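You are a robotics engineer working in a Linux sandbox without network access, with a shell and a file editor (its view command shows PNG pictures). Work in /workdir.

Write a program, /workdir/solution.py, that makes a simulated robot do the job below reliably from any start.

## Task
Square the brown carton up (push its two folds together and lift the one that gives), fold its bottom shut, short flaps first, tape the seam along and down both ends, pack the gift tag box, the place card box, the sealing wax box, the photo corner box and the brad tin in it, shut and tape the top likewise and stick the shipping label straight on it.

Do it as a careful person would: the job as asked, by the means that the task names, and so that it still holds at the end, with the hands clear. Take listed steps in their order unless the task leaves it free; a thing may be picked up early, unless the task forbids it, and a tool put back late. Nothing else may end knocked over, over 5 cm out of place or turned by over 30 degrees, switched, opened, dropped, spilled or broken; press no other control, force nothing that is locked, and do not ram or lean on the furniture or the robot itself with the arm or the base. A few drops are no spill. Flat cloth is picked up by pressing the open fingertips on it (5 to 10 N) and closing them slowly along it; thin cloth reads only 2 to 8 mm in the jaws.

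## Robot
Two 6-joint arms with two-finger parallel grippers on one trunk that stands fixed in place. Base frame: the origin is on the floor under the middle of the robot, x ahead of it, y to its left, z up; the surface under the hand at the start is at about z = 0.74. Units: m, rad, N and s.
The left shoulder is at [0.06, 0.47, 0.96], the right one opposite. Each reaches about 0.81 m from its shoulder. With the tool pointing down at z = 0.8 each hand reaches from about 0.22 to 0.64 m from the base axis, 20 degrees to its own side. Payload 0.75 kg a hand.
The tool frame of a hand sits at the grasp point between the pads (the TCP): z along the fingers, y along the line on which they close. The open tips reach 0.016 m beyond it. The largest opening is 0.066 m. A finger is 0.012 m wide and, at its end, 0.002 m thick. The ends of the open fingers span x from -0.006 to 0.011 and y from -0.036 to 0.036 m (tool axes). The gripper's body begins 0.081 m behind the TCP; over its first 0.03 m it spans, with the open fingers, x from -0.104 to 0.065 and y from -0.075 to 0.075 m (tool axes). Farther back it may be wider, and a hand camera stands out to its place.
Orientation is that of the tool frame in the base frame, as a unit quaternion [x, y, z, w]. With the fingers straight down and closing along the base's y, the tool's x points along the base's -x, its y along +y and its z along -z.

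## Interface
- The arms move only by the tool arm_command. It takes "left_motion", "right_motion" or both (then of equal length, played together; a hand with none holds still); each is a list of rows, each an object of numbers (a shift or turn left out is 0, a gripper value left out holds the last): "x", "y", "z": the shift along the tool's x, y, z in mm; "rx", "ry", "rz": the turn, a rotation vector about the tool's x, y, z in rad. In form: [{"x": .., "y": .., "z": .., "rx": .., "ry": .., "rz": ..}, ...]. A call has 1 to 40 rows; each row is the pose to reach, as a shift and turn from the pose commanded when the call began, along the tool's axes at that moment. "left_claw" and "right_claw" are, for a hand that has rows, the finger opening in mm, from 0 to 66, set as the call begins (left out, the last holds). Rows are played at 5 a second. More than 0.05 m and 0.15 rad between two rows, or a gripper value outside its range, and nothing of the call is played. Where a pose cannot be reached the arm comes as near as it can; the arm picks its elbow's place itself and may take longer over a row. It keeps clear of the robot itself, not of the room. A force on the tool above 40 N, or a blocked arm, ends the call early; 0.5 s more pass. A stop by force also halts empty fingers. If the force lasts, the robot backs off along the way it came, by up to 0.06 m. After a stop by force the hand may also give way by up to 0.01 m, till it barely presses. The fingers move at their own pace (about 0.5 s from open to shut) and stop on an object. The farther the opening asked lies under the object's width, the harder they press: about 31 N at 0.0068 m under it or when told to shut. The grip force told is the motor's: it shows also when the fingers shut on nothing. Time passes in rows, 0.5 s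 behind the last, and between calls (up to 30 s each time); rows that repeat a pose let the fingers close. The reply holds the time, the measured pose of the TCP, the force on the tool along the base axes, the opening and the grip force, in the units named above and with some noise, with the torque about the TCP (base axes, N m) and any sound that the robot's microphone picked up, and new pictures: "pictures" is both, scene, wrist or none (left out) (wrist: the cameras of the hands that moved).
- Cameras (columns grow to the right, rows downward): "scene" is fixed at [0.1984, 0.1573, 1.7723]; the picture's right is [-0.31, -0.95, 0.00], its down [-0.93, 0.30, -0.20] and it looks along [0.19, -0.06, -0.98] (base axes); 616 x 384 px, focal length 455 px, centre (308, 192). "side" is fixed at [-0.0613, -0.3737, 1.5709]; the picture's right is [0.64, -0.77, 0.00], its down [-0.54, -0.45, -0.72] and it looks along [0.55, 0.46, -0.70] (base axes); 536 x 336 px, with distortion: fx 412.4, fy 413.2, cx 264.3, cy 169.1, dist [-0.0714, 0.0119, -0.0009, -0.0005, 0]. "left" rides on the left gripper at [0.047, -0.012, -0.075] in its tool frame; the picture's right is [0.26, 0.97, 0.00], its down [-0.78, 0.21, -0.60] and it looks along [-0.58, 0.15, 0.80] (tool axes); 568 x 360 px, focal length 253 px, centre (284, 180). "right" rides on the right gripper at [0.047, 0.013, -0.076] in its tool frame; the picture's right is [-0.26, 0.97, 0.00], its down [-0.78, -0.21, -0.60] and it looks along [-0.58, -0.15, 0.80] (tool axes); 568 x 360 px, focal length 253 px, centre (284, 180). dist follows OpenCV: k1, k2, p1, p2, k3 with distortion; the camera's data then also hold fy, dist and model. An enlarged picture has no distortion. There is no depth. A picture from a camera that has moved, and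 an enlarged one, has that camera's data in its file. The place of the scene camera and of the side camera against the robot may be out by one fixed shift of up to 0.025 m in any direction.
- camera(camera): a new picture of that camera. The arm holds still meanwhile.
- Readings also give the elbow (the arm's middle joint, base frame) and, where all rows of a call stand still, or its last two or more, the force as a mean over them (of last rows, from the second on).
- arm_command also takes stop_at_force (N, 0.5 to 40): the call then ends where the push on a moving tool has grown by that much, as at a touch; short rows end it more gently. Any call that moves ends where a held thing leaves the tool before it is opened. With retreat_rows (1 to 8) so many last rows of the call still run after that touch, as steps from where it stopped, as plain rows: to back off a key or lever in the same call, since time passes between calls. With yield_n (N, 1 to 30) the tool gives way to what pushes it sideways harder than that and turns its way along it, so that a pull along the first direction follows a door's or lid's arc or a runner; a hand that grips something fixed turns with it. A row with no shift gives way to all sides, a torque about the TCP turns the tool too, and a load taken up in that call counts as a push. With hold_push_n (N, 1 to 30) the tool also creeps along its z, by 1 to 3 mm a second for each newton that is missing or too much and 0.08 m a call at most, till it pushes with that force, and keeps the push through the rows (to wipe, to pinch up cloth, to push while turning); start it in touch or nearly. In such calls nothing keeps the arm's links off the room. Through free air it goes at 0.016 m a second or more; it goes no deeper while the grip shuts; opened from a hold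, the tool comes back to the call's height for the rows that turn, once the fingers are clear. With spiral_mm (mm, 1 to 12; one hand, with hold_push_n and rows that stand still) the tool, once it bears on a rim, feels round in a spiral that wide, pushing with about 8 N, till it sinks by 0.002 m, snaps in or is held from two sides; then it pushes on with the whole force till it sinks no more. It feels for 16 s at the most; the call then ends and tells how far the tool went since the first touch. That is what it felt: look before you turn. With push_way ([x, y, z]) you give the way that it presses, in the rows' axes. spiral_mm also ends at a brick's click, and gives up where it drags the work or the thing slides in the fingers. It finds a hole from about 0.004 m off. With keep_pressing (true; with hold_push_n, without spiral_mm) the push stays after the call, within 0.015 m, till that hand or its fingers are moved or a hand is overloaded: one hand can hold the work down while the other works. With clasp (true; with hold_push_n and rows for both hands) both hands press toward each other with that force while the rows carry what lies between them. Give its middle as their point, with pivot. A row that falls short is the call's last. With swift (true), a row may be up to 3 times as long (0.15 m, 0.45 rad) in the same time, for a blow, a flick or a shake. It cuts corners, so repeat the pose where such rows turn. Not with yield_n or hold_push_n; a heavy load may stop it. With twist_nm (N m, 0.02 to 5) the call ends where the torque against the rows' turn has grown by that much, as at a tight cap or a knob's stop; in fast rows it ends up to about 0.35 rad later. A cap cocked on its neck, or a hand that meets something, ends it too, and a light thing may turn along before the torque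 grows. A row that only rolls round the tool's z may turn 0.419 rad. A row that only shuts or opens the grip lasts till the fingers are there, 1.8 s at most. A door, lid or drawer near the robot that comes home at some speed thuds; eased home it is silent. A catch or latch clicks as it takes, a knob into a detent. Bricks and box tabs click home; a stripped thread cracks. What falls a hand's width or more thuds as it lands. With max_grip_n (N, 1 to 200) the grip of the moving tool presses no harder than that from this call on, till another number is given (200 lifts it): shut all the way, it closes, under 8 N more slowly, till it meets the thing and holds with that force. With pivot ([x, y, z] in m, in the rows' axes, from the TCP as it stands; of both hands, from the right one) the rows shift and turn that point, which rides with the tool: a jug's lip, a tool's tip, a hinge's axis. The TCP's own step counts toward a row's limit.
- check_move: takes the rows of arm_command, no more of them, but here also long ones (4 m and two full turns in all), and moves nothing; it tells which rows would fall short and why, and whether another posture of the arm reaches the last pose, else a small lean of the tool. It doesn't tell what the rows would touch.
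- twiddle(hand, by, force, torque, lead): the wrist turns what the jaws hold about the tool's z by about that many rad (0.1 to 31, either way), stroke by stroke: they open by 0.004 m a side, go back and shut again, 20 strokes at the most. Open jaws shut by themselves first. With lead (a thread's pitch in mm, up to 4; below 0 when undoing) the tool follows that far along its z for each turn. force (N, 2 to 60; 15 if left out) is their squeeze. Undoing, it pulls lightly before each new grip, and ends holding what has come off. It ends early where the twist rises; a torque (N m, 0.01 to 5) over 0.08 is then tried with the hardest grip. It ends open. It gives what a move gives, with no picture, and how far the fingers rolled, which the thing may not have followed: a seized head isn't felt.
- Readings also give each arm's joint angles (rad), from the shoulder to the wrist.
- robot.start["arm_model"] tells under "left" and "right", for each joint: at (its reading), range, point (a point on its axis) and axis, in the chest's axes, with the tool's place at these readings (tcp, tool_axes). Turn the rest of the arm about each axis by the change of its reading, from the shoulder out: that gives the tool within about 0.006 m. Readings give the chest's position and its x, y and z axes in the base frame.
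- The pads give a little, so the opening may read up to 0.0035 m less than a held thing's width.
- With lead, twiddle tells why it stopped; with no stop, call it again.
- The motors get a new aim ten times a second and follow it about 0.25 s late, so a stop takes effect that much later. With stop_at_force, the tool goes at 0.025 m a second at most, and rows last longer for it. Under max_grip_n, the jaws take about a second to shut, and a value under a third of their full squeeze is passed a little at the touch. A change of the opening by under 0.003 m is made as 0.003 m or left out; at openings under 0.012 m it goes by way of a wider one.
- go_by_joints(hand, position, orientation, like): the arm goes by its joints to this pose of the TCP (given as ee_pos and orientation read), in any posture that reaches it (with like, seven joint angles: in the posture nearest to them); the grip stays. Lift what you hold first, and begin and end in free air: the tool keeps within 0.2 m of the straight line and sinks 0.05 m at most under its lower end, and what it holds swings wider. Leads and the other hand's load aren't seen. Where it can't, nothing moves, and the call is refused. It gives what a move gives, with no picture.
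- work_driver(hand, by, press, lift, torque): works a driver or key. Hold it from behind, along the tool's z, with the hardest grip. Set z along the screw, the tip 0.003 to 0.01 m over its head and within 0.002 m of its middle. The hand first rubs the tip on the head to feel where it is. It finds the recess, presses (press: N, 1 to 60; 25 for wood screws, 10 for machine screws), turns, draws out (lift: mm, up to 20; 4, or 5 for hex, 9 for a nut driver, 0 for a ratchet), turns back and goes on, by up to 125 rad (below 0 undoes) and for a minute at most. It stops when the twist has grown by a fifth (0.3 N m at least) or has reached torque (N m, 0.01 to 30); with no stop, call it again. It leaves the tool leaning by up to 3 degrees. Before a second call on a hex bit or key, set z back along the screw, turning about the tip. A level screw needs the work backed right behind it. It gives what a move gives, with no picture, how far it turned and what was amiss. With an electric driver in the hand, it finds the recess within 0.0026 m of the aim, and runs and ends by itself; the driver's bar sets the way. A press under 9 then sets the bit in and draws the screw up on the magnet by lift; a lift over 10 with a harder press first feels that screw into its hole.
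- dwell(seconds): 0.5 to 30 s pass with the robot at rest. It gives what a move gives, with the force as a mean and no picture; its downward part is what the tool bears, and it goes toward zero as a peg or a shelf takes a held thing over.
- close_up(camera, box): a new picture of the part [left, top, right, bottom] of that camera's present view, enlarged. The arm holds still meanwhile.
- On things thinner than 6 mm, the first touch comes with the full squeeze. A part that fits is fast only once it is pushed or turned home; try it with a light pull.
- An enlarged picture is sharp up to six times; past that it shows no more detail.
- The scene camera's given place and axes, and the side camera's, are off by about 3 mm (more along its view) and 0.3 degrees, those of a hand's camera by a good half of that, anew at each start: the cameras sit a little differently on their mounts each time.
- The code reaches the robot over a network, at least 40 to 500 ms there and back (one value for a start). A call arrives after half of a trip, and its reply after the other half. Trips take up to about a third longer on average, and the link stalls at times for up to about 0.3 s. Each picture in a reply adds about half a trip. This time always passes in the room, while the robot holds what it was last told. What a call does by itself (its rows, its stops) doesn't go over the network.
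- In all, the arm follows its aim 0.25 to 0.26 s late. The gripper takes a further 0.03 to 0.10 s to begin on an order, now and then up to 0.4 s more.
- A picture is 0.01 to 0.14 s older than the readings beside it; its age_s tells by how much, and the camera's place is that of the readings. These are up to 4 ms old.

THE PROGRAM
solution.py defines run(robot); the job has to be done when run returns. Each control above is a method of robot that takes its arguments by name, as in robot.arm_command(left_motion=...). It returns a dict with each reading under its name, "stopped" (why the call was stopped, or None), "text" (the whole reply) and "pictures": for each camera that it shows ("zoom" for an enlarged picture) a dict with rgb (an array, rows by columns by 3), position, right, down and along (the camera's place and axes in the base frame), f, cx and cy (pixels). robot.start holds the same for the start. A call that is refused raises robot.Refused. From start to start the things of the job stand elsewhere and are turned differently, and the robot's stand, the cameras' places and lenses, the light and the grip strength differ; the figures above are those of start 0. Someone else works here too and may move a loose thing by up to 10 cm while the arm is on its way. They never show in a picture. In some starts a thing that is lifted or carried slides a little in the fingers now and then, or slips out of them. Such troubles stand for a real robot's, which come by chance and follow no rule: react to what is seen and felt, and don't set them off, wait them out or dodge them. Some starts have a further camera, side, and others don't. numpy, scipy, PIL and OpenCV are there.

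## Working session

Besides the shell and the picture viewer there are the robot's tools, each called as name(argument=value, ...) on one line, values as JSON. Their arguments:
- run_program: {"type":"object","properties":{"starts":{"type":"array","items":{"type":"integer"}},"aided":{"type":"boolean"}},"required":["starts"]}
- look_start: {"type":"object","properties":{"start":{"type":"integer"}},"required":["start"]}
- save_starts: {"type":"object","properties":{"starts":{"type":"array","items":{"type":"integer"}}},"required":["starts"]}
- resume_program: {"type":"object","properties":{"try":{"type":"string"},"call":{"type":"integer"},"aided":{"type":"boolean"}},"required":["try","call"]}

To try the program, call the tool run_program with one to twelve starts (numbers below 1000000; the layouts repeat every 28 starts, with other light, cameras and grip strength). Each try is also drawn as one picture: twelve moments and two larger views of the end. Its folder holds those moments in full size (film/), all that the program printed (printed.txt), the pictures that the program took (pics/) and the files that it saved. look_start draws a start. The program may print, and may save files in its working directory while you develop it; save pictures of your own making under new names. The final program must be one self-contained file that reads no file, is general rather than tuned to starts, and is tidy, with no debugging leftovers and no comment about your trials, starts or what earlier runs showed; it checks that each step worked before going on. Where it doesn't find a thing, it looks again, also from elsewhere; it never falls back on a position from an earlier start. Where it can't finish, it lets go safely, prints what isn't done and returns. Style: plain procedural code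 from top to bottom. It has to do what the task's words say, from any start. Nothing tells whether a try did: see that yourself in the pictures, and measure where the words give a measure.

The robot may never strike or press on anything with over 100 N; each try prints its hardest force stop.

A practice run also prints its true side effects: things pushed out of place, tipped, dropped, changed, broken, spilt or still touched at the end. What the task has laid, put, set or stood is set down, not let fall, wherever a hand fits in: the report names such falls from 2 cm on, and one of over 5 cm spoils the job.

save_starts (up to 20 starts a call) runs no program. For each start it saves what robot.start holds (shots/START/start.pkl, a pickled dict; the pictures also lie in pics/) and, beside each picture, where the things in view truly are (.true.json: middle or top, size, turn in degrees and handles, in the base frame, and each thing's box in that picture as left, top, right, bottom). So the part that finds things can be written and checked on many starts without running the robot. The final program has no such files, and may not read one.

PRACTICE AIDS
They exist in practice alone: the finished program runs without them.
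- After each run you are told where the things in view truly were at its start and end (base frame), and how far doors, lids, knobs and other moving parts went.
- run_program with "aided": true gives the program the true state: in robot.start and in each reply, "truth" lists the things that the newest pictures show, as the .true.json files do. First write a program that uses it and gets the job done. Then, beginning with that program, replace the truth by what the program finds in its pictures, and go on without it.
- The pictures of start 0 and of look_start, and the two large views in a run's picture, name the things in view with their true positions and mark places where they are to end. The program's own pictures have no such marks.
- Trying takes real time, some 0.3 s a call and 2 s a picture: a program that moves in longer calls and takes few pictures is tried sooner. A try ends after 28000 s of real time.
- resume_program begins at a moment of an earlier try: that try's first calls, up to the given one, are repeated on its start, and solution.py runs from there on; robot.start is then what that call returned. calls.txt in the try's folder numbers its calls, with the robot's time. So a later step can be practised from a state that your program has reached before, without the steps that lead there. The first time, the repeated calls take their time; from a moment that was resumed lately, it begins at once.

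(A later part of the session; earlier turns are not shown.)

```bash
cd /workdir; cat src/p7_taping.py
```

```text
# ------------------------------------------------------------------ the tape gun

# The gun's frame sits in its roller: x runs up the handle, y toward the roll and z along the roller.
GUN = {}        # how it sits in the hand, and where it lay
GUN_GRIP = inverse(tip(np.array([0.18, 0.033, 0.026]), frame(Z, -X)))
GUN_BODY = np.vstack([disc(0, 0, 0.0125, (-0.029, 0.029)), disc(0.106, 0.06, 0.053, (-0.029, 0.022)),
                      corners((0.2, 0.25, 0.297), (0.022, 0.044), (-0.012, 0.012))])
GUN_WEIGHT, GUN_CENTRE, SHOULDER_TORQUE = 4.2, np.array([0.133, 0.045, 0]), 15.0
# With the forearm level, the wrist swings from the posture that picks the gun up to the one that tapes.
CARRY = np.array([[0.38, 0.22, 1.44, 1.57, bend, -1.57] for bend in (1.5, 0.45, -0.45)])
# The roller's way, as (along the seam, over the top, lean of the handle).
TO_WALL = [(-0.18, 0.04, -15), (-0.15, -0.01, -60), (-0.143, -0.037, -60), (-0.135, -0.035, -60)]
UP_WALL = [(-0.126, -0.034, -60), (-0.126, -0.015, -63), (-0.126, 0.035, -63)]
TO_TOP = [(-0.108, 0.035, 5), (-0.101, 0.0125, 5)]
ALONG_TOP = [(-0.04, 0.0125, 5), (0.04, 0.0125, 5)]
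TEAR_OFF = [(0.03, 0.055, 0), (-0.065, 0.06, 0)]


def rolling(spot, stations, grip):
    """The tool poses that put the gun's roller at these stations."""
    a, n = heading(spot[2]), heading(spot[2] - 90)
    return [pose(on_top(spot, along - 0.003, 0, up), frame(n, Z * np.cos(lean * DEG) + a * np.sin(lean * DEG))) @ inverse(grip)
            for along, up, lean in stations]


def lying_gun(spot):
    return placed(spot, GUN_MIDDLE) @ pose([0.106, -0.06, 0], np.diag([-1, 1, -1]))


def holding(spot):
    """The left hand's open fingers keep both long flaps down, at the end that the strip runs toward."""
    return tip(on_top(spot, 0.09, 0, 0.002), tool(spot[2] + 180, 52))


def gun_spare(path, skip):
    """How much the right arm has to spare on this joint path with the gun in its hand: in joints, strength and room."""
    poses = [forward('right', q) for q in path]
    strain = 0
    for q, T in zip(path, poses):
        lever = apply(T @ GUN_GRIP, GUN_CENTRE) - SHOULDER['right']
        strain = max(strain, abs(torques('right', q)[0][1]) + GUN_WEIGHT * lever @ heading(q[0] / DEG))
    body = np.vstack([apply(T @ GUN_GRIP, GUN_BODY) for T in poses])
    return [min(slack(q - ARM['right']['offset']) for q in path) - 0.04, np.abs(path[:, 4]).min() - 0.15, 0.1 * (SHOULDER_TORQUE - strain),
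            8 * room('right', poses, 0.022, skip), 8 * clearance(body, skip + ('table',))]


def taping_path(spot):
    way = rolling(spot, TO_WALL + UP_WALL + TO_TOP + ALONG_TOP + TEAR_OFF, gripped([4, 0, 5, 3]))
    path = [min(postures('right', T), key=lambda q: q[4], default=None) for T in way]
    return None if any(q is None for q in path) else np.array(path)


def taping_spare(spot):
    """What there is to spare in all the steps that are done with the carton at this spot."""
    path = taping_path(spot)
    if path is None:
        return [-1]
    skip = ('carton',)
    grasping = apply(lying_gun(SPOT['tape gun']) @ inverse(GUN_GRIP), hand_points('right', 0.05))
    return (gun_spare(path, ('carton', 'tape gun')) + [2 * (spot[0] - STATE['mat'][0] + 0.17), 0.3 - 0.02 * abs(spot[2] - 133)]
            + [4 * clearance(disc(*spot[:2], 0.137, (0.745,)), ('table', 'carton')) - 0.02]
            + [5 * distance(grasping, spot, LENGTH / 2, BREADTH / 2, 1) - 0.03]
            + [max(spare(hand, way[:2] + way[-3:], 0.066, skip) for way in crease_ways(spot, hand)[::2]) for hand in SIDE]
            + [spare(hand, long_flap_way(spot, hand, (95,)), 0, skip) for hand in SIDE]
            + [max(spare(hand, way[1:], 0, skip) for way in swinging_ways(hand, spot, spot - 95 * Z, spot[2], LENGTH / 2)[1:3])
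               for hand in SIDE]
            + [spare('left', [T], 0.066, skip) for T in (holding(spot), drag_way([spot])[1])])


def plan_taping():
    """Choose where the carton is shut and taped."""
    starts = [(x, y, turn) for x in (0.36, 0.39, 0.42) for y in (-0.07, -0.03, 0.01, 0.05) for turn in (128, 138)]
    PLACE['taping'] = best_plan(taping_spare, starts, [0.02, 0.02, 6])


def raising(spot, askew, pull, sideways, turn):
    """The gun is stood up on its front end, which is drawn along the table only while the gun is fairly flat."""
    lying, grasp, foot = lying_gun(spot), inverse(GUN_GRIP)[:3, 3], 0.029 * Z

    def axes(t):
        return rot(Z, (askew + turn * t * t) * DEG) @ rot(heading(spot[2] + 90 - sideways), 78 * t * DEG) @ lying[:3, :3]

    first, last = (apply(lying, grasp) - pull * t * heading(spot[2]) + axes(t) @ (foot - grasp) for t in (0, 1))
    way = []
    for t in np.linspace(0, 1, 16):
        p = first + (last - first) * min(1, 1.8 * t) - axes(t) @ foot
        way.append(pose(np.r_[p[:2], TABLE - 0.001 - (GUN_BODY @ axes(t)[2]).min()], axes(t)))
    return [shifted(way[0], 0.08 * Z)] + way + [shifted(way[-1], 0.07 * Z)]


def plan_raising(spot, grip):
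    """The right arm's joint path from over the lying gun to where the gun hangs from the hand."""
    def path_of(x, step=1.0):
        way = [T @ inverse(grip) for T in raising(spot, *x)]
        start = nearest('right', way[0], np.array([0.4, 0.4, 1.8, 0, 1, -2.7]))
        return [start] + [trace({'right': nearest('right', a, start)}, {'right': [b]}, step, 1)['right'] for a, b in zip(way, way[1:])]

    def margins(x):
        try:
            path = np.vstack(path_of(x))
        except Failed:
            return [-1]
        path = np.vstack([path, np.linspace(path[-1], CARRY[0], 6)])
        return gun_spare(path, ('tape gun',)) + [0.2 - 0.006 * abs(x[0]), 0.4 - 2 * x[1]]

    starts = [(askew, pull, 20, turn) for askew in (0, -12) for pull in (-0.02, 0.02, 0.06) for turn in (-20, -40, -60)]
    return path_of(best_plan(margins, starts, [5, 0.02, 12, 12]), 0.015)


def bear(weight):
    """The right arm takes over so much of the gun's weight."""
    grip = gripped(GUN['seat'])
    ARM['right']['load'] = (apply(grip, GUN_CENTRE) * (weight == GUN_WEIGHT), weight * Z)
    ARM['right']['held'] = apply(grip, GUN_BODY) if weight else np.zeros((0, 3))


def gripped(x):
    """The gun's frame in the hand's, if it has pitched and twisted by x[:2] degrees and slid by x[2:] mm."""
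    return pose([x[2] / 1000, 0, x[3] / 1000], rot(Z, x[1] * DEG) @ rot(Y, -x[0] * DEG)) @ GUN_GRIP


def gun_parts(picture, T):
    """The blue handle and hub, the orange roll and the shiny side plate, which may show any colour; nearer ones last."""
    eye = apply(inverse(T), picture['pose'][:3, 3])
    handle = np.vstack([corners((0.172, 0.29), (0.022, 0.044), (-0.0145, 0.0145)), corners((0.167, 0.294), (0.026, 0.04), (-0.01, 0.01))])
    parts = [(2, disc(0.106, 0.06, 0.053, (-0.024, 0.024))), (1, disc(0.106, 0.06, 0.035, (0.024 * np.sign(eye[2]),)))]
    parts.insert(2 * int(eye[0] > 0.16), (1, handle))
    if eye[2] > 0.027:
        parts.append((3, np.vstack([disc(0, 0, 0.015, (0.027,)), disc(0.106, 0.06, 0.03, (0.027,)), corners((0.19,), (0.02, 0.046), (0.027,))])))
    return [(number, apply(T, points)) for number, points in parts]


def fit_grip(pictures, T, guess):
    clues = [[clue(picture, names) for names in ('blue', 'orange wood')] for picture in pictures]
    for picture, fields in zip(pictures, clues):
        image = paint(picture, gun_parts(picture, T @ gripped(guess)))
        for number, weight in enumerate((1, 0.4)):
            fields[number] = fields[number] * weight / (np.count_nonzero(image == number + 1) + 2000)

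    def score(x):
        seen = sum(agreement(picture, gun_parts(picture, T @ gripped(x)), fields)[0] for picture, fields in zip(pictures, clues))
        return seen - 0.002 * np.sum(((x - [guess[0], 0, guess[2], guess[3]]) / [15, 1.5, 10, 4]) ** 2)

    x = max((climb(score, guess + [pitch, 0, 0, 0], [4, 1, 4, 2], 2) for pitch in (0, 10)), key=score)
    x = minimize(lambda y: -score(y), x, method='Nelder-Mead', options=dict(initial_simplex=x + 2 * np.eye(5, 4), maxfev=150)).x
    return x, score(x)


def see_grip():
    """See how the gun sits in the hand."""
    T = actual('right')
    if not 0.012 < width('right') < 0.032:
        raise Failed('the tape gun has left the hand')
    GUN['seat'] = fit_grip([take('right'), look_at(apply(T @ gripped(GUN['seat']), GUN_BODY), 0.04)], T, GUN['seat'])[0] * [1, 0, 1, 1]
    bear(GUN_WEIGHT)


def pick_gun():
    for _ in range(5):
        look_for('tape gun')
        over, down, *up, away = plan_raising(SPOT['tape gun'], GUN_GRIP)
        travel('right', over)
        jaws(right=0.05)
        if still_in_view('tape gun', 'right'):
            play({'right': down})
            settle('right')
            jaws(right=0)
            if 0.018 < width('right') < 0.027:
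                break
            jaws(right=0.05)
            play({'right': np.vstack([down[::-1], over])})
        park('right')
    else:
        raise Failed('the tape gun could not be picked up')
    if 'place' not in GUN or apart(SPOT['tape gun'], GUN['left at']) > 0.02:
        GUN['place'] = SPOT['tape gun']
    GUN['seat'] = np.array([0., 0, 4, 2])
    del BLOCKS['tape gun']
    bear(3)
    play({'right': np.vstack(up)})
    bear(GUN_WEIGHT)
    play({'right': away})
    for q in CARRY:
        hop('right', q)


def put_gun_back():
    over, down, *up, away = plan_raising(GUN['place'], gripped(GUN['seat']))
    travel('right', CARRY[2])
    for q in CARRY[1], CARRY[0], away[-1]:
        hop('right', q)
    play({'right': away[::-1]})
    bear(3)
    play({'right': np.vstack([down[-1], *up])[::-1]})
    bear(0)
    jaws(right=0.05)
    play({'right': np.vstack([down[::-1], over])})
    remember('tape gun', GUN['place'])
    park('right')
    look_for('tape gun')
    GUN['left at'] = SPOT['tape gun']


# ------------------------------------------------------------------ taping

def press(hand, T, force):
    """Come down on the carton at this pose and stay there, pressing."""
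    go(0.015, **{hand: shifted(T, 0.018 * Z)})
    push(hand, -Z)
    go(0.01, **{hand: T})
    push(hand, -force * Z)
    go(hold=2, **{hand: T})


def roll(stations, step, force=(0, 0, 0)):
    """Take the gun's roller through these stations, pressing with this force."""
    grip = gripped(GUN['seat'])
    push('right', force, grip[:3, 3])
    go(step, right=rolling(SPOT['carton'], stations, grip))


def run_tape():
    """One strip, up the right-hand end wall and along most of the seam, while the left hand holds the carton."""
    for _ in range(3):
        approach('left', [shifted(holding(SPOT['carton']), up * Z) for up in (0.1, 0)], 0.066)
        if still_there():
            break
    spot, a = SPOT['carton'], heading(SPOT['carton'][2])
    press('left', holding(spot), 12)
    expect_carton(STATE['stance'], spot, [90] * 4)
    travel('right', taping_path(spot)[0])
    roll(TO_WALL[:2], 0.03)
    see_grip()
    roll(TO_WALL[2:], 0.008)
    settle('right')
    for force in (3, 4, 5):
        roll(UP_WALL[:1], 0.004, force * a)
    roll(UP_WALL[1:], 0.005, 4.5 * a)
    roll(TO_TOP[:1], 0.01)
    see_grip()
    roll(TO_TOP[1:], 0.005)
    roll(ALONG_TOP, 0.008, -6 * Z)
    roll(TEAR_OFF, 0.01)
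    see_grip()
    travel('right', CARRY[2])
    rise('left', by=0.06)
    park('left')


def taped_share(picture, places):
    """At what share of these places, each (along, up), the tape shows: it is much less blue than the card beside it."""
    blue = colours(picture)[1]

    def tone(acrosses):
        return np.array([sample(picture, blue, [on_top(SPOT['carton'], along, across, up) for across in acrosses], np.nan) for along, up in places])

    return np.mean(np.median(tone((-0.007, -0.004, 0.004, 0.007)), 1) < np.median(tone((-0.055, -0.045, 0.045, 0.055)), 1) - 0.17)


def strip_holds():
    """Look at the strip: on the seam with the scene camera, on the end wall with the right hand's."""
    spot = see_carton()
    seam = taped_share(look_at(around(spot, 0.13, 0.91), 0), [(along, 0) for along in np.arange(-0.105, 0.02, 0.01)])
    views = [[tip(on_top(spot, 0.0003 * turn - 0.16, -0.0007 * turn, 0.03), tool(spot[2] - turn, tilt))]
             for turn in (0, 25, 50) for tilt in (25, 10)]
    approach('right', choose('right', views, 0.066), 0.066)
    wall = taped_share(take('right'), [(-LENGTH / 2, up) for up in np.arange(-0.032, -0.007, 0.004)])
    park('right')
    return seam > 0.9 and wall > 0.8


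def lay_strip():
    for _ in range(3):
        pick_gun()
        run_tape()
        put_gun_back()
        if strip_holds():
            return
    raise Failed('the tape does not hold')


def turn_round():
    swing_to(PLACE['taping'] - [0, 0, 180])
    expect_carton(STATE['stance'], SPOT['carton'][:3] + [0, 0, 180])
```

```bash
cd /workdir; cat src/p8_packing.py src/p9_run.py; cat dev/dbg.py; cat dev/ed.py dev/off.py dev/lay.py
```

```text
# ------------------------------------------------------------------ packing

# The things are stacked in the middle, where the short flaps don't reach when they are creased. For each: its place along
# and across the carton, the height of its underside when let go, how far from its middle it is held, and the hand's tilt.
STACK = {'gift tag box': (-0.023, 0.012, 0.758, 0.025, 18), 'sealing wax box': (0.031, 0.009, 0.76, 0.028, 18),
         'place card box': (-0.003, 0.005, 0.783, 0.027, 10), 'photo corner box': (-0.002, -0.022, 0.811, 0.02, 0),
         'brad tin': (-0.002, 0.035, 0.811, 0, 0)}
GRIP_DEPTH, OVER_FLAPS = 0.012, 0.945


def picking_way(name):
    """The left hand comes down on a thing and lifts it higher than the carton's flaps."""
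    spot, (length, breadth, height, _), (off, tilt) = SPOT[name], ITEMS[name], STACK[name][3:]
    turns = (0, -25, 25, -50, 50, -75, 75) if length == breadth else spot[2] + np.array([0, -180, 180])
    ways = [[tip(np.r_[spot[:2], z + height - GRIP_DEPTH] + off * heading(turn), tool(turn, tilt))
             for z in (TRAY_FLOOR + 0.08, TRAY_FLOOR, OVER_FLAPS)] for turn in sorted(turns, key=abs)]
    return choose('left', ways, min(0.066, breadth + 0.016), (name, 'tray', 'table'), 0.04)


def packing_way(spot, name):
    """The left hand lowers a thing into the carton, shifts it to its place and sets it down."""
    along, across, z, off, tilt = STACK[name]
    return [tip(at(spot, shift, across + off, level + ITEMS[name][2] - GRIP_DEPTH), tool(spot[2] - 90, tilt))
            for shift, level in ((0, OVER_FLAPS), (0, z + 0.03), (along, z + 0.022), (along, z))]


def make_room(names):
    """See that the carton stands where the left hand reaches into it, but is not in its way at the things."""
    picking = np.vstack([apply(picking_way(name)[1], hand_points('left', 0.066)) for name in names])

    def margins(spot):
        return ([ease('left', packing_way(spot, name)[::3])[0] for name in names]
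                + [4 * floor_room(spot), 2 * (spot[0] - STATE['mat'][0] + 0.18), 0.25 - 0.005 * abs(spot[2] - 90),
                   5 * distance(picking, spot, LENGTH / 2, BREADTH / 2, 0.915) - 0.02, spare('left', drag_way([spot]), 0.04, ('carton',))])

    if min(margins(SPOT['carton'][:3])) < 0.03:
        starts = [(x, SPOT['tray'][1] - y, 90) for x in (0.36, 0.4) for y in (0.26, 0.29, 0.32, 0.36)]
        drag_to(best_plan(margins, starts, [0.02, 0.02, 6]))


def holds(name):
    return abs(width('left') - ITEMS[name][1] + 0.001) < 0.005


def pack_one(name):
    """Put one thing into the carton. Tells whether it got there."""
    breadth = ITEMS[name][1]
    over, down, up = way = picking_way(name)
    approach('left', way, min(0.066, breadth + 0.016))
    if not still_in_view(name, 'left'):
        return False
    go(0.015, left=down)
    settle('left')
    jaws(left=0)
    if holds(name):
        go(0.02, left=up)
    if not holds(name):
        jaws(left=0.066)
        go(left=up)
        return False
    del BLOCKS[name]
    ARM['left']['held'] = apply(inverse(down) @ placed(SPOT[name]), shape_of(name)[0][0][1])
    see_carton()
    over, *down = way = packing_way(SPOT['carton'], name)
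    approach('left', way)
    if holds(name):
        go(0.015, left=down)
        settle('left')
    packed = holds(name)
    ARM['left']['held'] = np.zeros((0, 3))
    jaws(left=min(0.066, breadth + 0.008))
    go(0.02, left=way[-2::-1] if packed else over)
    return packed


def put_thing_back():
    name = STATE['to pack'][0]
    over, down, up = picking_way(name)
    approach('left', [up, down])
    go(0.015, left=down)
    ARM['left']['held'] = np.zeros((0, 3))
    jaws(left=min(0.066, ITEMS[name][1] + 0.016))
    go(left=up)


def pack():
    left = STATE.setdefault('to pack', list(STACK))
    for _ in range(len(left) + 6):
        park()
        look_for(left[0])
        make_room(left)
        if pack_one(left[0]):
            left.pop(0)
        if not left:
            park()
            return see_carton()
    raise Failed(f'the {left[0]} could not be packed')


# ------------------------------------------------------------------ the label

def pinching(spot, z, turn, tilt, roll=0, back=0.0):
    """The right hand's fingertips above and below the near right corner of a label at this spot and height."""
    forth = heading(spot[2] + turn)
    return tip(apply(placed(spot, z), [-0.048, -0.022, 0]) - back * forth, tool(spot[2] + turn, tilt, roll - 90))


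def label_place(spot):
    return np.r_[at(spot, 0, -0.015, 0)[:2], spot[2] - 180]


def laying_way(spot, turn):
    """The label's hanging end touches first, and the rest is rolled down after it."""
    return [pinching(label_place(spot), on_top(spot, 0, 0, up)[2], turn, 65, roll, back) for up, roll, back in
            ((0.11, 0, 0), (0.08, -25, 0), (0.045, -20, 0), (0.025, -10, 0), (0.008, 0, 0), (0.012, 0, 0.05), (0.1, 0, 0.06))]


def dab(spot, along, across):
    """The left hand's fingertips on the label."""
    return tip(on_top(spot, along, across - 0.015, 0.002), tool(spot[2] + 146, 40))


def peel_label():
    """Take the label off its feeder. Gives the angle between the fingers and the label's length."""
    for _ in range(4):
        look_for('label')
        spot = SPOT['label']
        drawn = np.r_[spot[:2] + 0.02 * heading(spot[2])[:2], spot[2]]
        ways = {(turn, tilt): [pinching(place, LABEL_HEIGHT + up, turn, tilt, 0, back) for place, up, back in
                               ((spot, 0.1, 0.05), (spot, 0, 0.04), (spot, 0, 0), (spot, 0.02, 0), (drawn, 0.06, 0), (drawn, 0.2, 0))]
                for turn in (65, 75, 85) for tilt in (70, 65, 60, 55)}
        way = choose('right', ways.values(), 0.02, ('feeder',), 0.05)
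        approach('right', way, 0.02)
        go(0.02, right=way[1])
        settle('right')
        before = SPOT['label']
        look_for('label', reach=0.03, swing=8)
        if apart(SPOT['label'], before) < 0.008:
            go(0.008, right=way[2])
            settle('right')
            jaws(right=0)
            go(0.01, right=way[3:])
            return next(turn for (turn, _), option in ways.items() if option is way)
        go(right=way[0])
        park('right')
    raise Failed('the label could not be taken')


def stick_label():
    turn = peel_label()
    spot = see_carton()
    over, *down, out, away = way = laying_way(spot, turn)
    approach('right', way)
    go(0.02, right=down[0])
    settle('right')
    go(0.006, right=down[1:])
    hold = dab(spot, -0.025, 0.015)
    approach('left', [shifted(hold, 0.06 * Z + 0.04 * Y), hold], 0)
    press('left', hold, 8)
    jaws(right=0.012)
    go(0.005, right=out)
    go(right=away)
    park('right')
    rise('left', by=0.02)
    for along, across in [(0, 0)] + [(along, across) for along in (-0.022, 0.022, -0.046, 0.046) for across in (0.026, -0.026)]:
        press('left', dab(spot, along, across), 6)
        rise('left', by=0.02)
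    rise('left', by=0.06)
    park()
    spot = see_carton()
    seen, match = find('stuck label', look_at(around(spot, 0.12, 0.85), 0), label_place(spot), 0.04, 16)
    if match < 0.3 or abs(seen[2] - label_place(spot)[2]) > 5:
        raise Failed('the label is not straight on the carton')


# ------------------------------------------------------------------ the job

STEPS = [(calibrate, 'calibrating'), (look_round, 'finding the things'), (square_up, 'squaring the carton up'),
         (stand_on_top, 'standing it on its top'), (fold_shut, 'folding its bottom shut'), (lay_strip, 'taping its bottom from one end'),
         (turn_round, 'turning it round'), (lay_strip, 'taping its bottom from the other end'), (stand_upright, 'standing it upright'),
         (pack, 'packing it'), (fold_shut, 'folding its top shut'), (lay_strip, 'taping its top from one end'),
         (turn_round, 'turning it round'), (lay_strip, 'taping its top from the other end'), (stick_label, 'sticking the label on')]


def let_go():
    """After a mishap: stop pressing, put down what the hands hold, and take them away."""
    for hand in SIDE:
        push(hand, np.zeros(3))
        halted(hand)
    for hand in SIDE:
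        if len(ARM[hand]['held']):
            rise(hand, by=0.06)
            put_gun_back() if hand == 'right' else put_thing_back()
        else:
            jaws(**{hand: min(width(hand) + 0.02, 0.066)})
            rise(hand, by=np.clip(1 - aim(hand)[2, 3], 0.02, 0.14))
        park(hand)


def attempt(step):
    """Do a step. Gives the reason if it fails."""
    try:
        step()
    except (Failed, STATE['robot'].Refused) as why:
        return str(why)


def run(robot):
    begin(robot)
    for number, (step, _) in enumerate(STEPS):
        for _ in range(3):
            trouble = attempt(step)
            if not trouble:
                break
            attempt(let_go)
        else:
            print(f'Stopped, as {trouble}. Not done: ' + ', '.join(name for _, name in STEPS[number:]) + '.')
            return


# ================================================================== development overlay
import pickle, os, glob, time, traceback, json
from PIL import Image
np.set_printoptions(precision=3, suppress=True, linewidth=220, legacy='1.25')
DEV = dict(calls=0, truth={}, pics=[], shows=[], t0=time.time(), stage='')
_call, _take, _fit_carton, _find, _play, _hop = call, take, fit_carton, find, play, hop
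def clock(): return STATE['readings'].get('clock', 0)
def log(*a):
    with open('log.txt', 'a') as f: print('%4.0f' % clock(), *a, file=f)
    if a[0] in ('FAILED', 'DONE'): print(*a)
def call(control, **k):
    DEV['calls'] += 1
    try: r = _call(control, **k)
    except STATE['robot'].Refused as e:
        DEV['calls'] -= 1; log('REFUSED', control, k.get('hand'), str(e)[:150], np.round(joints(k.get('hand', 'right')), 2), np.round(k.get('like', []), 2)); raise
    for t in r.get('truth') or []: DEV['truth'][t['name']] = dict(t, when=DEV['calls'])
    if r.get('stopped'): log('STOP', control, r['stopped'][:75], *[f"{h[0]} {np.round(apply(actual(h), FINGERTIP) * 1000).astype(int)} F{np.round(r[h + '_wrist_force']).astype(int)}" for h in SIDE])
    elif 'short by' in r.get('text', ''): log('SHORT', [s for s in r['text'].split('\n') if 'short by' in s][0][:110])
    for s in r.get('text', '').split('\n'):
        if s.startswith('heard'): log(s[:70])
    return r
def take(name, box=None):
    p = _take(name, box); p['n'] = len(DEV['pics']); DEV['last'] = p
    DEV['pics'].append(dict({k: v for k, v in p.items() if k != 'rgb'}, jpg=cv2.imencode('.webp', p['rgb'], [cv2.IMWRITE_WEBP_QUALITY, 98])[1], stage=DEV['stage'], clock=clock(), tools={h: actual(h) for h in SIDE}, spots=dict(SPOT)))
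    return p
def show(p, parts, text):
    im = p['rgb'].copy()
    if parts:
        L = paint(p, parts); im[cv2.dilate(L, np.ones((2, 2), np.uint8)) != cv2.erode(L, np.ones((2, 2), np.uint8))] = (255, 0, 255)
    cv2.putText(im, f"{p.get('n')} t{clock():.0f} {text}", (4, 22), 0, 0.7, (255, 255, 0), 2)
    DEV['shows'].append(1); Image.fromarray(im).save('show_%03d.jpg' % len(DEV['shows']), quality=88)
def fresh(name):
    t = DEV['truth'].get(name); return t if t and t['when'] >= DEV['calls'] - 1 else None
def flaps():
    return {n.split()[2][0] + n.split()[3][0]: round(t['now']) for n, t in DEV['truth'].items() if n.endswith(('flap', 'left wall')) and fresh(n) and abs(t.get('now', 0)) > 3}
def fit_carton(pictures, stance, guess, reach, swing):
    x, m, tot = _fit_carton(pictures, stance, guess, reach, swing); t = fresh('brown carton')
    log('carton', pictures[0]['n'], stance, np.round(x[:2] * 1000).astype(int), np.round(x[2], 1), np.round(x[3:]).astype(int), 'm%.2f' % m, 'd', np.round((x - guess)[:2] * 1000).astype(int), flaps() or '')
    show(pictures[0], carton_parts(stance, x), stance); return x, m, tot
def find(name, picture, guess, reach=0.0, swing=0):
    s, m = _find(name, picture, guess, reach, swing)
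    if reach < 0.1 or m < 0.45 or DEV['stage'] != 'look_round' or name in ITEMS:
        if DEV['stage'] != 'look_round' or m < 0.45 or name in ('tape gun', 'label', 'tray'):
            log(name, picture['camera'], picture['n'], np.round(s[:2] * 1000).astype(int), np.round(s[2], 1), 'm%.2f' % m)
            show(picture, [(k, apply(placed(s), q)) for k, q in shape_of(name)[0]], name)
    return s, m
def play(paths, hold=0, **o):
    _play(paths, hold, **o)
    with open('moves.txt', 'a') as f:
        for h in paths: print('%6.1f' % clock(), DEV['calls'], h[0], np.round(apply(aim(h), FINGERTIP) * 1000).astype(int), 'err', np.round((apply(actual(h), FINGERTIP) - apply(aim(h), FINGERTIP)) * 1000, 1), 'push', np.round(ARM[h]['push'][1], 0), 'F', np.round(STATE['readings'][h + '_wrist_force']), 'w%.1f' % (width(h) * 1000), file=f)
def true_gun():
    t = DEV['truth'].get('blue tape gun')
    if not t or t['when'] < DEV['calls'] - 3: return None
    T = inverse(actual('right')); c, h = [apply(T, p) for p in (t['centre'], t['handles'][0])]
    f = lambda x: np.r_[apply(gripped(x), [0.1405, 0.0505, 0]) - c, apply(gripped(x), [0.235, 0.033, 0]) - h]
    from scipy.optimize import least_squares
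    return least_squares(f, np.zeros(4)).x
_see_grip, _taped_share = see_grip, taped_share
def grip_log(tag):
    x = true_gun(); T = actual('right'); c = SPOT['carton']; F = inverse(pose(on_top(c, 0, 0, 0), rot(Z, c[2] * DEG)))
    log(tag, 'F%.0f' % STATE['readings']['right_grip_force'], 'seat', np.round(GUN['seat'], 1), 'w%.1f' % (width('right') * 1000), 'roller', np.round(apply(F, (T @ gripped(GUN['seat']))[:3, 3]) * 1000).astype(int), *([] if x is None else ['true', np.round(x, 1), np.round(apply(F, (T @ gripped(x))[:3, 3]) * 1000).astype(int)]))
    return x
def see_grip():
    _see_grip(); x = grip_log('grip %d' % (len(DEV['pics']) - 2)); p = DEV['last']; show(p, gun_parts(p, actual('right') @ gripped(GUN['seat'])), 'gun')
    if x is not None: DEV['pics'][-2].update(truth=x, width=width('right'))
def watch():
    if DEV['truth']: show(look_at(apply(actual('right') @ gripped(GUN['seat']), GUN_BODY), 0.02), None, 'watch')
    grip_log('watch')
def taped_share(p, places):
    v = _taped_share(p, places); log('taped', p['camera'], p['n'], '%.2f' % v)
    show(p, [(1, np.array([on_top(SPOT['carton'], a, c, u) for a, u in (places[0], places[-1]) for c in (-0.024, 0.024)]))], 'tape %.2f' % v); return v
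def peek(points, text='', margin=0.03): show(look_at(np.atleast_2d(points), margin), None, text)
KEEP = ['STATE', 'ARM', 'BLOCKS', 'CAMERA', 'MOUNT', 'SPOT', 'PLACE'] + [n for n in ('GUN', 'PACKED') if n in globals()]
def mark(name):
    robot = STATE.pop('robot'); os.makedirs('marks', exist_ok=True)
    for c in CAMERA.values():
        if 'whole' in c: c['whole'].pop('shares', None)
    STATE['readings'].pop('pictures', None)
    pickle.dump(({k: globals()[k] for k in KEEP}, DEV['calls']), open(f'marks/{clock():07.1f}_{name}.pkl', 'wb')); STATE['robot'] = robot
    log('MARK', name, 'call', DEV['calls'], 'real %.0f' % (time.time() - DEV['t0']))
def attempt(step):
    try: step()
    except (Failed, STATE['robot'].Refused) as why:
        log('FAILED', DEV['stage'], step.__name__, str(why)[:80], [f'{f.name}:{f.lineno}' for f in traceback.extract_tb(why.__traceback__)][1:]); return str(why)
def run(robot):
    begin(robot); first = 0; names = [s.__name__ for s, _ in STEPS]; names = [n + (str(names[:i].count(n) + 1) if n in names[:i] else '') for i, n in enumerate(names)]
    if robot.start.get('clock', 1) > 0:
        f = [f for f in glob.glob(f'/workdir/runs/{RESUME[0]}/marks/*_{RESUME[1]}.pkl')][0]; saved, DEV['calls'] = pickle.load(open(f, 'rb'))
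        for k, v in saved.items(): globals()[k].update(v)
        STATE['robot'] = robot; first = names.index(RESUME[1]) if RESUME[1] in names else int(saved['STATE'].get('next', 4)); log('resumed', f, robot.start.get('clock'))
    try:
        if 'experiment' in globals(): return experiment()
        for (step, _), name in zip(STEPS[first:], names[first:]):
            DEV['stage'] = name
            if name == UNTIL: break
            if name != 'calibrate': mark(name)
            for _ in range(3):
                if not attempt(step): break
                attempt(let_go)
            else: return
            if step.__name__ == 'calibrate': log('offsets', *[np.round(ARM[h]['offset'] / DEG, 1) for h in SIDE], 'mat', STATE['mat'])
        else: DEV['stage'] = 'end'; STATE['next'] = len(STEPS)
        mark(DEV['stage'])
        log('DONE')
    finally:
        pickle.dump(DEV['pics'], open('pics.pkl', 'wb'))
import os; os.chdir('/workdir')
def sub(f,a,b):
    s=open(f).read(); assert a in s,(f,a); open(f,'w').write(s.replace(a,b,1))
def cut(f,a,b,new):
    s=open(f).read(); i=s.index(a); j=s.index(b,i) if b else len(s); open(f,'w').write(s[:i]+new+s[j:])
P1,P2,P3,P4,P5,P6,P7,P8,P9=sorted(__import__('glob').glob('src/p*.py')); DBG='dev/dbg.py'
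import sys, pickle, glob, time
from PIL import Image
for _f in sorted(glob.glob('/workdir/src/p*.py')): exec(compile(open(_f).read(), _f, 'exec'))
np.set_printoptions(precision=4, suppress=True, linewidth=200)
for h in SIDE: ARM[h] = dict(offset=np.zeros(6), q=HOME.copy(), way=np.zeros(6), bias=np.zeros(6), lag=LAG.copy(), seen=[], load=NO_FORCE, push=NO_FORCE, held=np.zeros((0, 3)), opening=0.066)
DBG = False
def conv(name, shot, q=None):
    p = dict(camera=name, rgb=shot['rgb'], f=shot['f'], centre=np.array([shot['cx'], shot['cy']]) - 0.5, told=pose(shot['position'], frame(shot['along'], np.asarray(shot['right']))), joints=q)
    CAMERA.setdefault(name, dict(error=np.eye(4), balance=None)); p['pose'] = camera_pose(p); return p
def save(im, f='/workdir/tmp/a.png'): Image.fromarray(np.ascontiguousarray(im)).save(f)
def tile(ims, cols, w=380):
    ims = [cv2.resize(i, (w, int(w * 0.625)), interpolation=cv2.INTER_AREA) for i in ims]; ims += [ims[0] * 0] * (-len(ims) % cols)
    return np.vstack([np.hstack(ims[k:k + cols]) for k in range(0, len(ims), cols)])
def calib(run, views=None, verbose=True):
    CAMERA.clear()
    for h in SIDE: ARM[h]['offset'] = np.zeros(6); MOUNT[h] = np.eye(4)
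    d = pickle.load(open(run + '/data.pkl', 'rb')); t = time.time()
    P = {k: conv('scene', d[k]) for k in ('scene', 'mat', 'gun', 'tray')}; CAMERA['scene']['whole'] = P['scene']
    V = [conv(h, s, q) for i, (h, q, s) in enumerate(d['views']) if views is None or i % 6 in views]
    balance_on_mat([P['mat']])
    for h in SIDE: balance_on_mat([v for v in V if v['camera'] == h])
    mat = find_mat(P['scene'])
    for v in V + [P['mat']]: v['marks'] = grid_marks(v)
    R = {h: calibrate_arm(h, [v for v in V if v['camera'] == h], mat) for h in SIDE}
    grid = join_arms({h: R[h][0] for h in SIDE}); s = calibrate_scene(P['mat'], V, mat, grid)
    for p in P.values(): p['pose'] = camera_pose(p)
    if verbose:
        print(run[5:], 'L', np.round(ARM['left']['offset'] / DEG, 1), 'R', np.round(ARM['right']['offset'] / DEG, 1), 'grid', np.round(grid % 0.05 * 1000, 1), 'apart', np.round(wrap(R['left'][0] - R['right'][0], .05) * 1000), 'scene', np.round((P['mat']['pose'] - P['mat']['told'])[:3, 3] * 1000), round(s, 2), 'good', [int(R[h][1]) for h in SIDE], 't%.0f' % (time.time() - t))
    return d, P, V, grid
def rect(p, z, x0, x1, y0, y1, res=0.0005, grid=0.02):
    xs = np.arange(x1, x0, -res); ys = np.arange(y1, y0, -res)
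    u = project(p, corners(xs, ys, (z,))).reshape(len(xs), len(ys), 2).astype(np.float32)
    im = cv2.remap(p['rgb'], u[..., 0], u[..., 1], cv2.INTER_CUBIC)
    for x in np.arange(np.ceil(x0 / grid) * grid, x1, grid) if grid else []:
        r = int(round((x1 - x) / res)); im[r:r + 1, ::5] = (255, 255, 0); cv2.putText(im, f'{x:.2f}', (0, r), 0, 0.35, (255, 255, 0))
    for y in np.arange(np.ceil(y0 / grid) * grid, y1, grid) if grid else []:
        c = int(round((y1 - y) / res)); im[::5, c:c + 1] = (255, 255, 0); cv2.putText(im, f'{y:.2f}', (c, 10), 0, 0.3, (255, 255, 0))
    return im
def restore(run, stage=None):
    f = sorted(glob.glob(f'/workdir/runs/{run}/marks/*{stage or ""}.pkl'))[-1]
    for k, v in pickle.load(open(f, 'rb'))[0].items(): globals()[k].update(v)
    P = pickle.load(open(f'/workdir/runs/{run}/pics.pkl', 'rb'))
    for p in P: p['rgb'] = cv2.imdecode(p['jpg'], 1)
    return P
def outline(p, parts, im=None, c=(255, 0, 255)):
    im = p['rgb'].copy() if im is None else im; L = paint(p, parts); im[cv2.dilate(L, np.ones((2, 2), np.uint8)) != cv2.erode(L, np.ones((2, 2), np.uint8))] = c; return im
exec(open('/workdir/dev/off.py').read())
import json
def truth(i):
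    D={}
    for f in glob.glob(f'/workdir/shots/{i}/pics/*.true.json'):
        d=json.load(open(f)); D.update({t['name']:t for t in (d if isinstance(d,list) else d['things'])})
    return D
def layout(i):
    "fill SPOT/BLOCKS from the truth of a saved start"
    D=truth(i); BLOCKS.clear(); SPOT.clear(); PLACE.clear(); STATE['taped']=False
    BLOCKS['table'] = [((0.9, 0, 0), 0.8, 2.0, TABLE)]
    BLOCKS['trunk'] = [((-0.2, 0, 0), 0.37, 0.62, 0.833)] + [((*s[:2], 0), 0.075, 0.075, 1.0) for s in SHOULDER.values()]
    if 'order tray' not in D:
        c=np.mean([D[n]['centre'] for n in ITEMS if n in D],0); D['order tray']=dict(centre=c,yaw=0)
    if 'blue tape gun' not in D:
        c=D['order tray']['centre']; r=np.random.RandomState(i); D['blue tape gun']=dict(yaw=r.uniform(-15,15),handles=[[c[0]-0.085+r.uniform(-.02,.02),c[1]-0.615+r.uniform(-.015,.015),0.769]])
    g=D['blue tape gun']; h=np.array(g['handles'][0]); R=frame(-Z,-heading(g['yaw'])); remember('tape gun',np.r_[(h+R@[0.106-0.235,0.06-0.033,0])[:2],g['yaw']])
    t=D['order tray']; remember('tray',np.r_[t['centre'][:2],wrap(t['yaw'],90)])
    l=D.get('shipping label')
    if l: remember('label',np.r_[l['centre'][:2],wrap(l['yaw']+90*(l['size'][1]>l['size'][0]),180)])
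    for n in ITEMS:
        if n in D: remember(n,np.r_[D[n]['centre'][:2],wrap(D[n]['yaw']+90*(D[n]['size'][1]>D[n]['size'][0]),180)])
    CAMERA.clear(); s=pickle.load(open(f'/workdir/shots/{i}/start.pkl','rb')); p=conv('scene',s['pictures']['scene']); balance_on_mat([p]); CAMERA['scene']['whole']=p
    STATE['mat']=np.array([0.475+0.05*round((t['centre'][0]-0.435)/0.05),t['centre'][1]-0.345]); find_leaflet()
    for h in SIDE: ARM[h]['q']=HOME.copy()
    return D
```

```bash
cd /workdir; ls runs | tail -8; cat tmp/extra.py 2>/dev/null | head
```

```text
106_start17
107_start17
108_start17
109_start17
110_start0
110_start1
110_start2
110_start3
```

```bash
cd /workdir; ./lg 110_start1 "MARK lay_strip " 200 | head -70
```

```text
 257 MARK lay_strip call 134 real 132
 296 carton 35 inverted [388 -35] 134.3 [ 88  46  82  49 103] m0.83 d [0 1] {'bb': 46, 'fb': 46, 'lb': 105, 'lw': 87, 'rb': 105}
 309 grip 36 F27 seat [2.4 0.  7.6 1. ] w21.8 roller [-151   -8   -7] true [3.1 0.  7.8 1. ] [-151  -11   -7]
 324 grip 38 F27 seat [ 2.  -0.   7.6 -0.1] w21.8 roller [-111    0   40] true [ 3.3 -0.6  6.9  1.1] [-113   -6   40]
 336 heard: snap
 336 grip 40 F27 seat [ 1.6 -0.   6.9  0.4] w21.8 roller [-67   1  61] true [2.  0.  6.9 1.4] [-66  -2  61]
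 372 carton 44 inverted [388 -36] 134.3 [86 84 91 90 89] m0.97 d [ 1 -1] 
 372 taped scene 45 1.00
 378 taped right 46 1.00
 381 MARK turn_round call 197 real 216
 388 carton 47 inverted [388 -37] 134.3 [86 85 90 90 85] m0.97 d [ 0 -1] {'bb': 91, 'fb': 91, 'lb': 105, 'lw': 87, 'rb': 105}
 401 carton 48 inverted [390 -42] 45.0 [88 90 90 90 90] m0.96 d [ 4 -4] {'bb': 91, 'fb': 91, 'lb': 104, 'lw': 87, 'rb': 105}
 412 carton 49 inverted [390 -42] 45.0 [87 90 90 90 90] m0.94 d [0 0] {'bb': 91, 'fb': 91, 'lb': 104, 'lw': 87, 'rb': 105}
 421 carton 50 inverted [397 -47] -41.7 [88 90 90 90 90] m0.96 d [ 7 -5] {'bb': 91, 'fb': 91, 'lb': 104, 'rb': 105}
 433 carton 51 inverted [397 -46] -41.7 [88 90 90 90 90] m0.92 d [0 0] {'bb': 91, 'fb': 91, 'lb': 104, 'lw': 87, 'rb': 105}
 442 carton 52 inverted [387 -34] -38.7 [88 90 90 90 90] m0.93 d [2 2] {'bb': 91, 'fb': 91, 'lb': 104, 'lw': 87, 'rb': 104}
 450 MARK lay_strip2 call 232 real 246
 486 carton 56 inverted [387 -34] 141.3 [87 90 90 90 90] m0.84 d [0 0] {'bb': 91, 'fb': 91, 'lb': 104, 'lw': 87, 'rb': 104}
 500 grip 57 F27 seat [-0.   0.   1.4  1.4] w21.8 roller [-156   -1   -4] true [0.7 0.5 1.3 1.9] [-156   -4   -3]
 518 grip 59 F27 seat [ 4.1 -0.   4.4  0.7] w21.8 roller [-110  -13   34] true [ 3.5 -0.6  4.7  1. ] [-112  -12   33]
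 530 heard: snap
 530 grip 61 F27 seat [ 3.2 -0.   4.7  0.7] w21.8 roller [-66   1  66] true [3.6 0.  4.8 1. ] [-66  -1  66]
 551 heard: thud
 552 STOP arm_command stopped in row 4 (right hand): the force on the tool passed its limit at 45 l [ 259  702 1013] F[4 3 4] r [ 423 -284 1026] F[-2  2  0]
 553 FAILED lay_strip2 lay_strip stopped in row 4 (right hand): the force on the tool passed its limit at 45 N (t ['lay_strip:1738', 'put_gun_back:1654', 'play:2016', 'play:391', 'carry_on:404']
 564 REFUSED go_by_joints right it found no way there; nothing moved [ 0.19  0.31  1.45  1.4   0.76 -1.84] [ 0.38  0.16  0.    1.44  1.56 -0.47 -1.51]
 632 carton 68 inverted [318  18] 148.1 [85 83 91 90 88] m0.53 d [-69  52] {'bb': 91, 'fb': 91, 'lb': 104, 'lw': 87, 'rb': 104}
 632 carton 69 inverted [318  17] 148.3 [85 84 88 90 90] m0.53 d [ 0 -1] {'bb': 91, 'fb': 91, 'lb': 104, 'lw': 87, 'rb': 104}
 636 carton 70 inverted [319  18] 147.8 [86 83 91 90 89] m0.83 d [1 1] {'bb': 91, 'fb': 91, 'lb': 104, 'lw': 87, 'rb': 104}
 649 grip 71 F27 seat [-3.6  0.   2.8  1.3] w21.8 roller [-157   11   -8] true [-2.7  0.2  3.6  2.4] [-155    7   -8]
 667 grip 73 F27 seat [-2.4 -0.   2.2  1.6] w21.8 roller [-110   -4   36] true [-2.7 -0.4  2.6  1.7] [-111   -4   36]
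 676 STOP arm_command stopped in row 3 (right hand): the arm was blocked; the commanded pose is n l [239  65 919] F[0 1 2] r [ 346   35 1096] F[ 4 -1  3]
 677 FAILED lay_strip2 lay_strip stopped in row 3 (right hand): the arm was blocked; the commanded pose is now th ['lay_strip:1737', 'run_tape:1705', 'roll:1681', 'go:433', 'play:2016', 'play:391', 'c
 752 carton 80 inverted [289 131] 180.8 [76 92 89 90 90] m0.40 d [-30 112] {'bb': 91, 'fb': 91, 'lb': 104, 'lw': 87, 'rb': 104}
 752 carton 81 inverted [299 137] 195.8 [90 92 90 90 90] m0.47 d [11  6] {'bb': 91, 'fb': 91, 'lb': 104, 'lw': 87, 'rb': 104}
 757 carton 82 inverted [298 136] 198.6 [89 90 90 90 90] m0.54 d [-1 -1] {'bb': 91, 'fb': 91, 'lb': 104, 'lw': 87, 'rb': 104}
```

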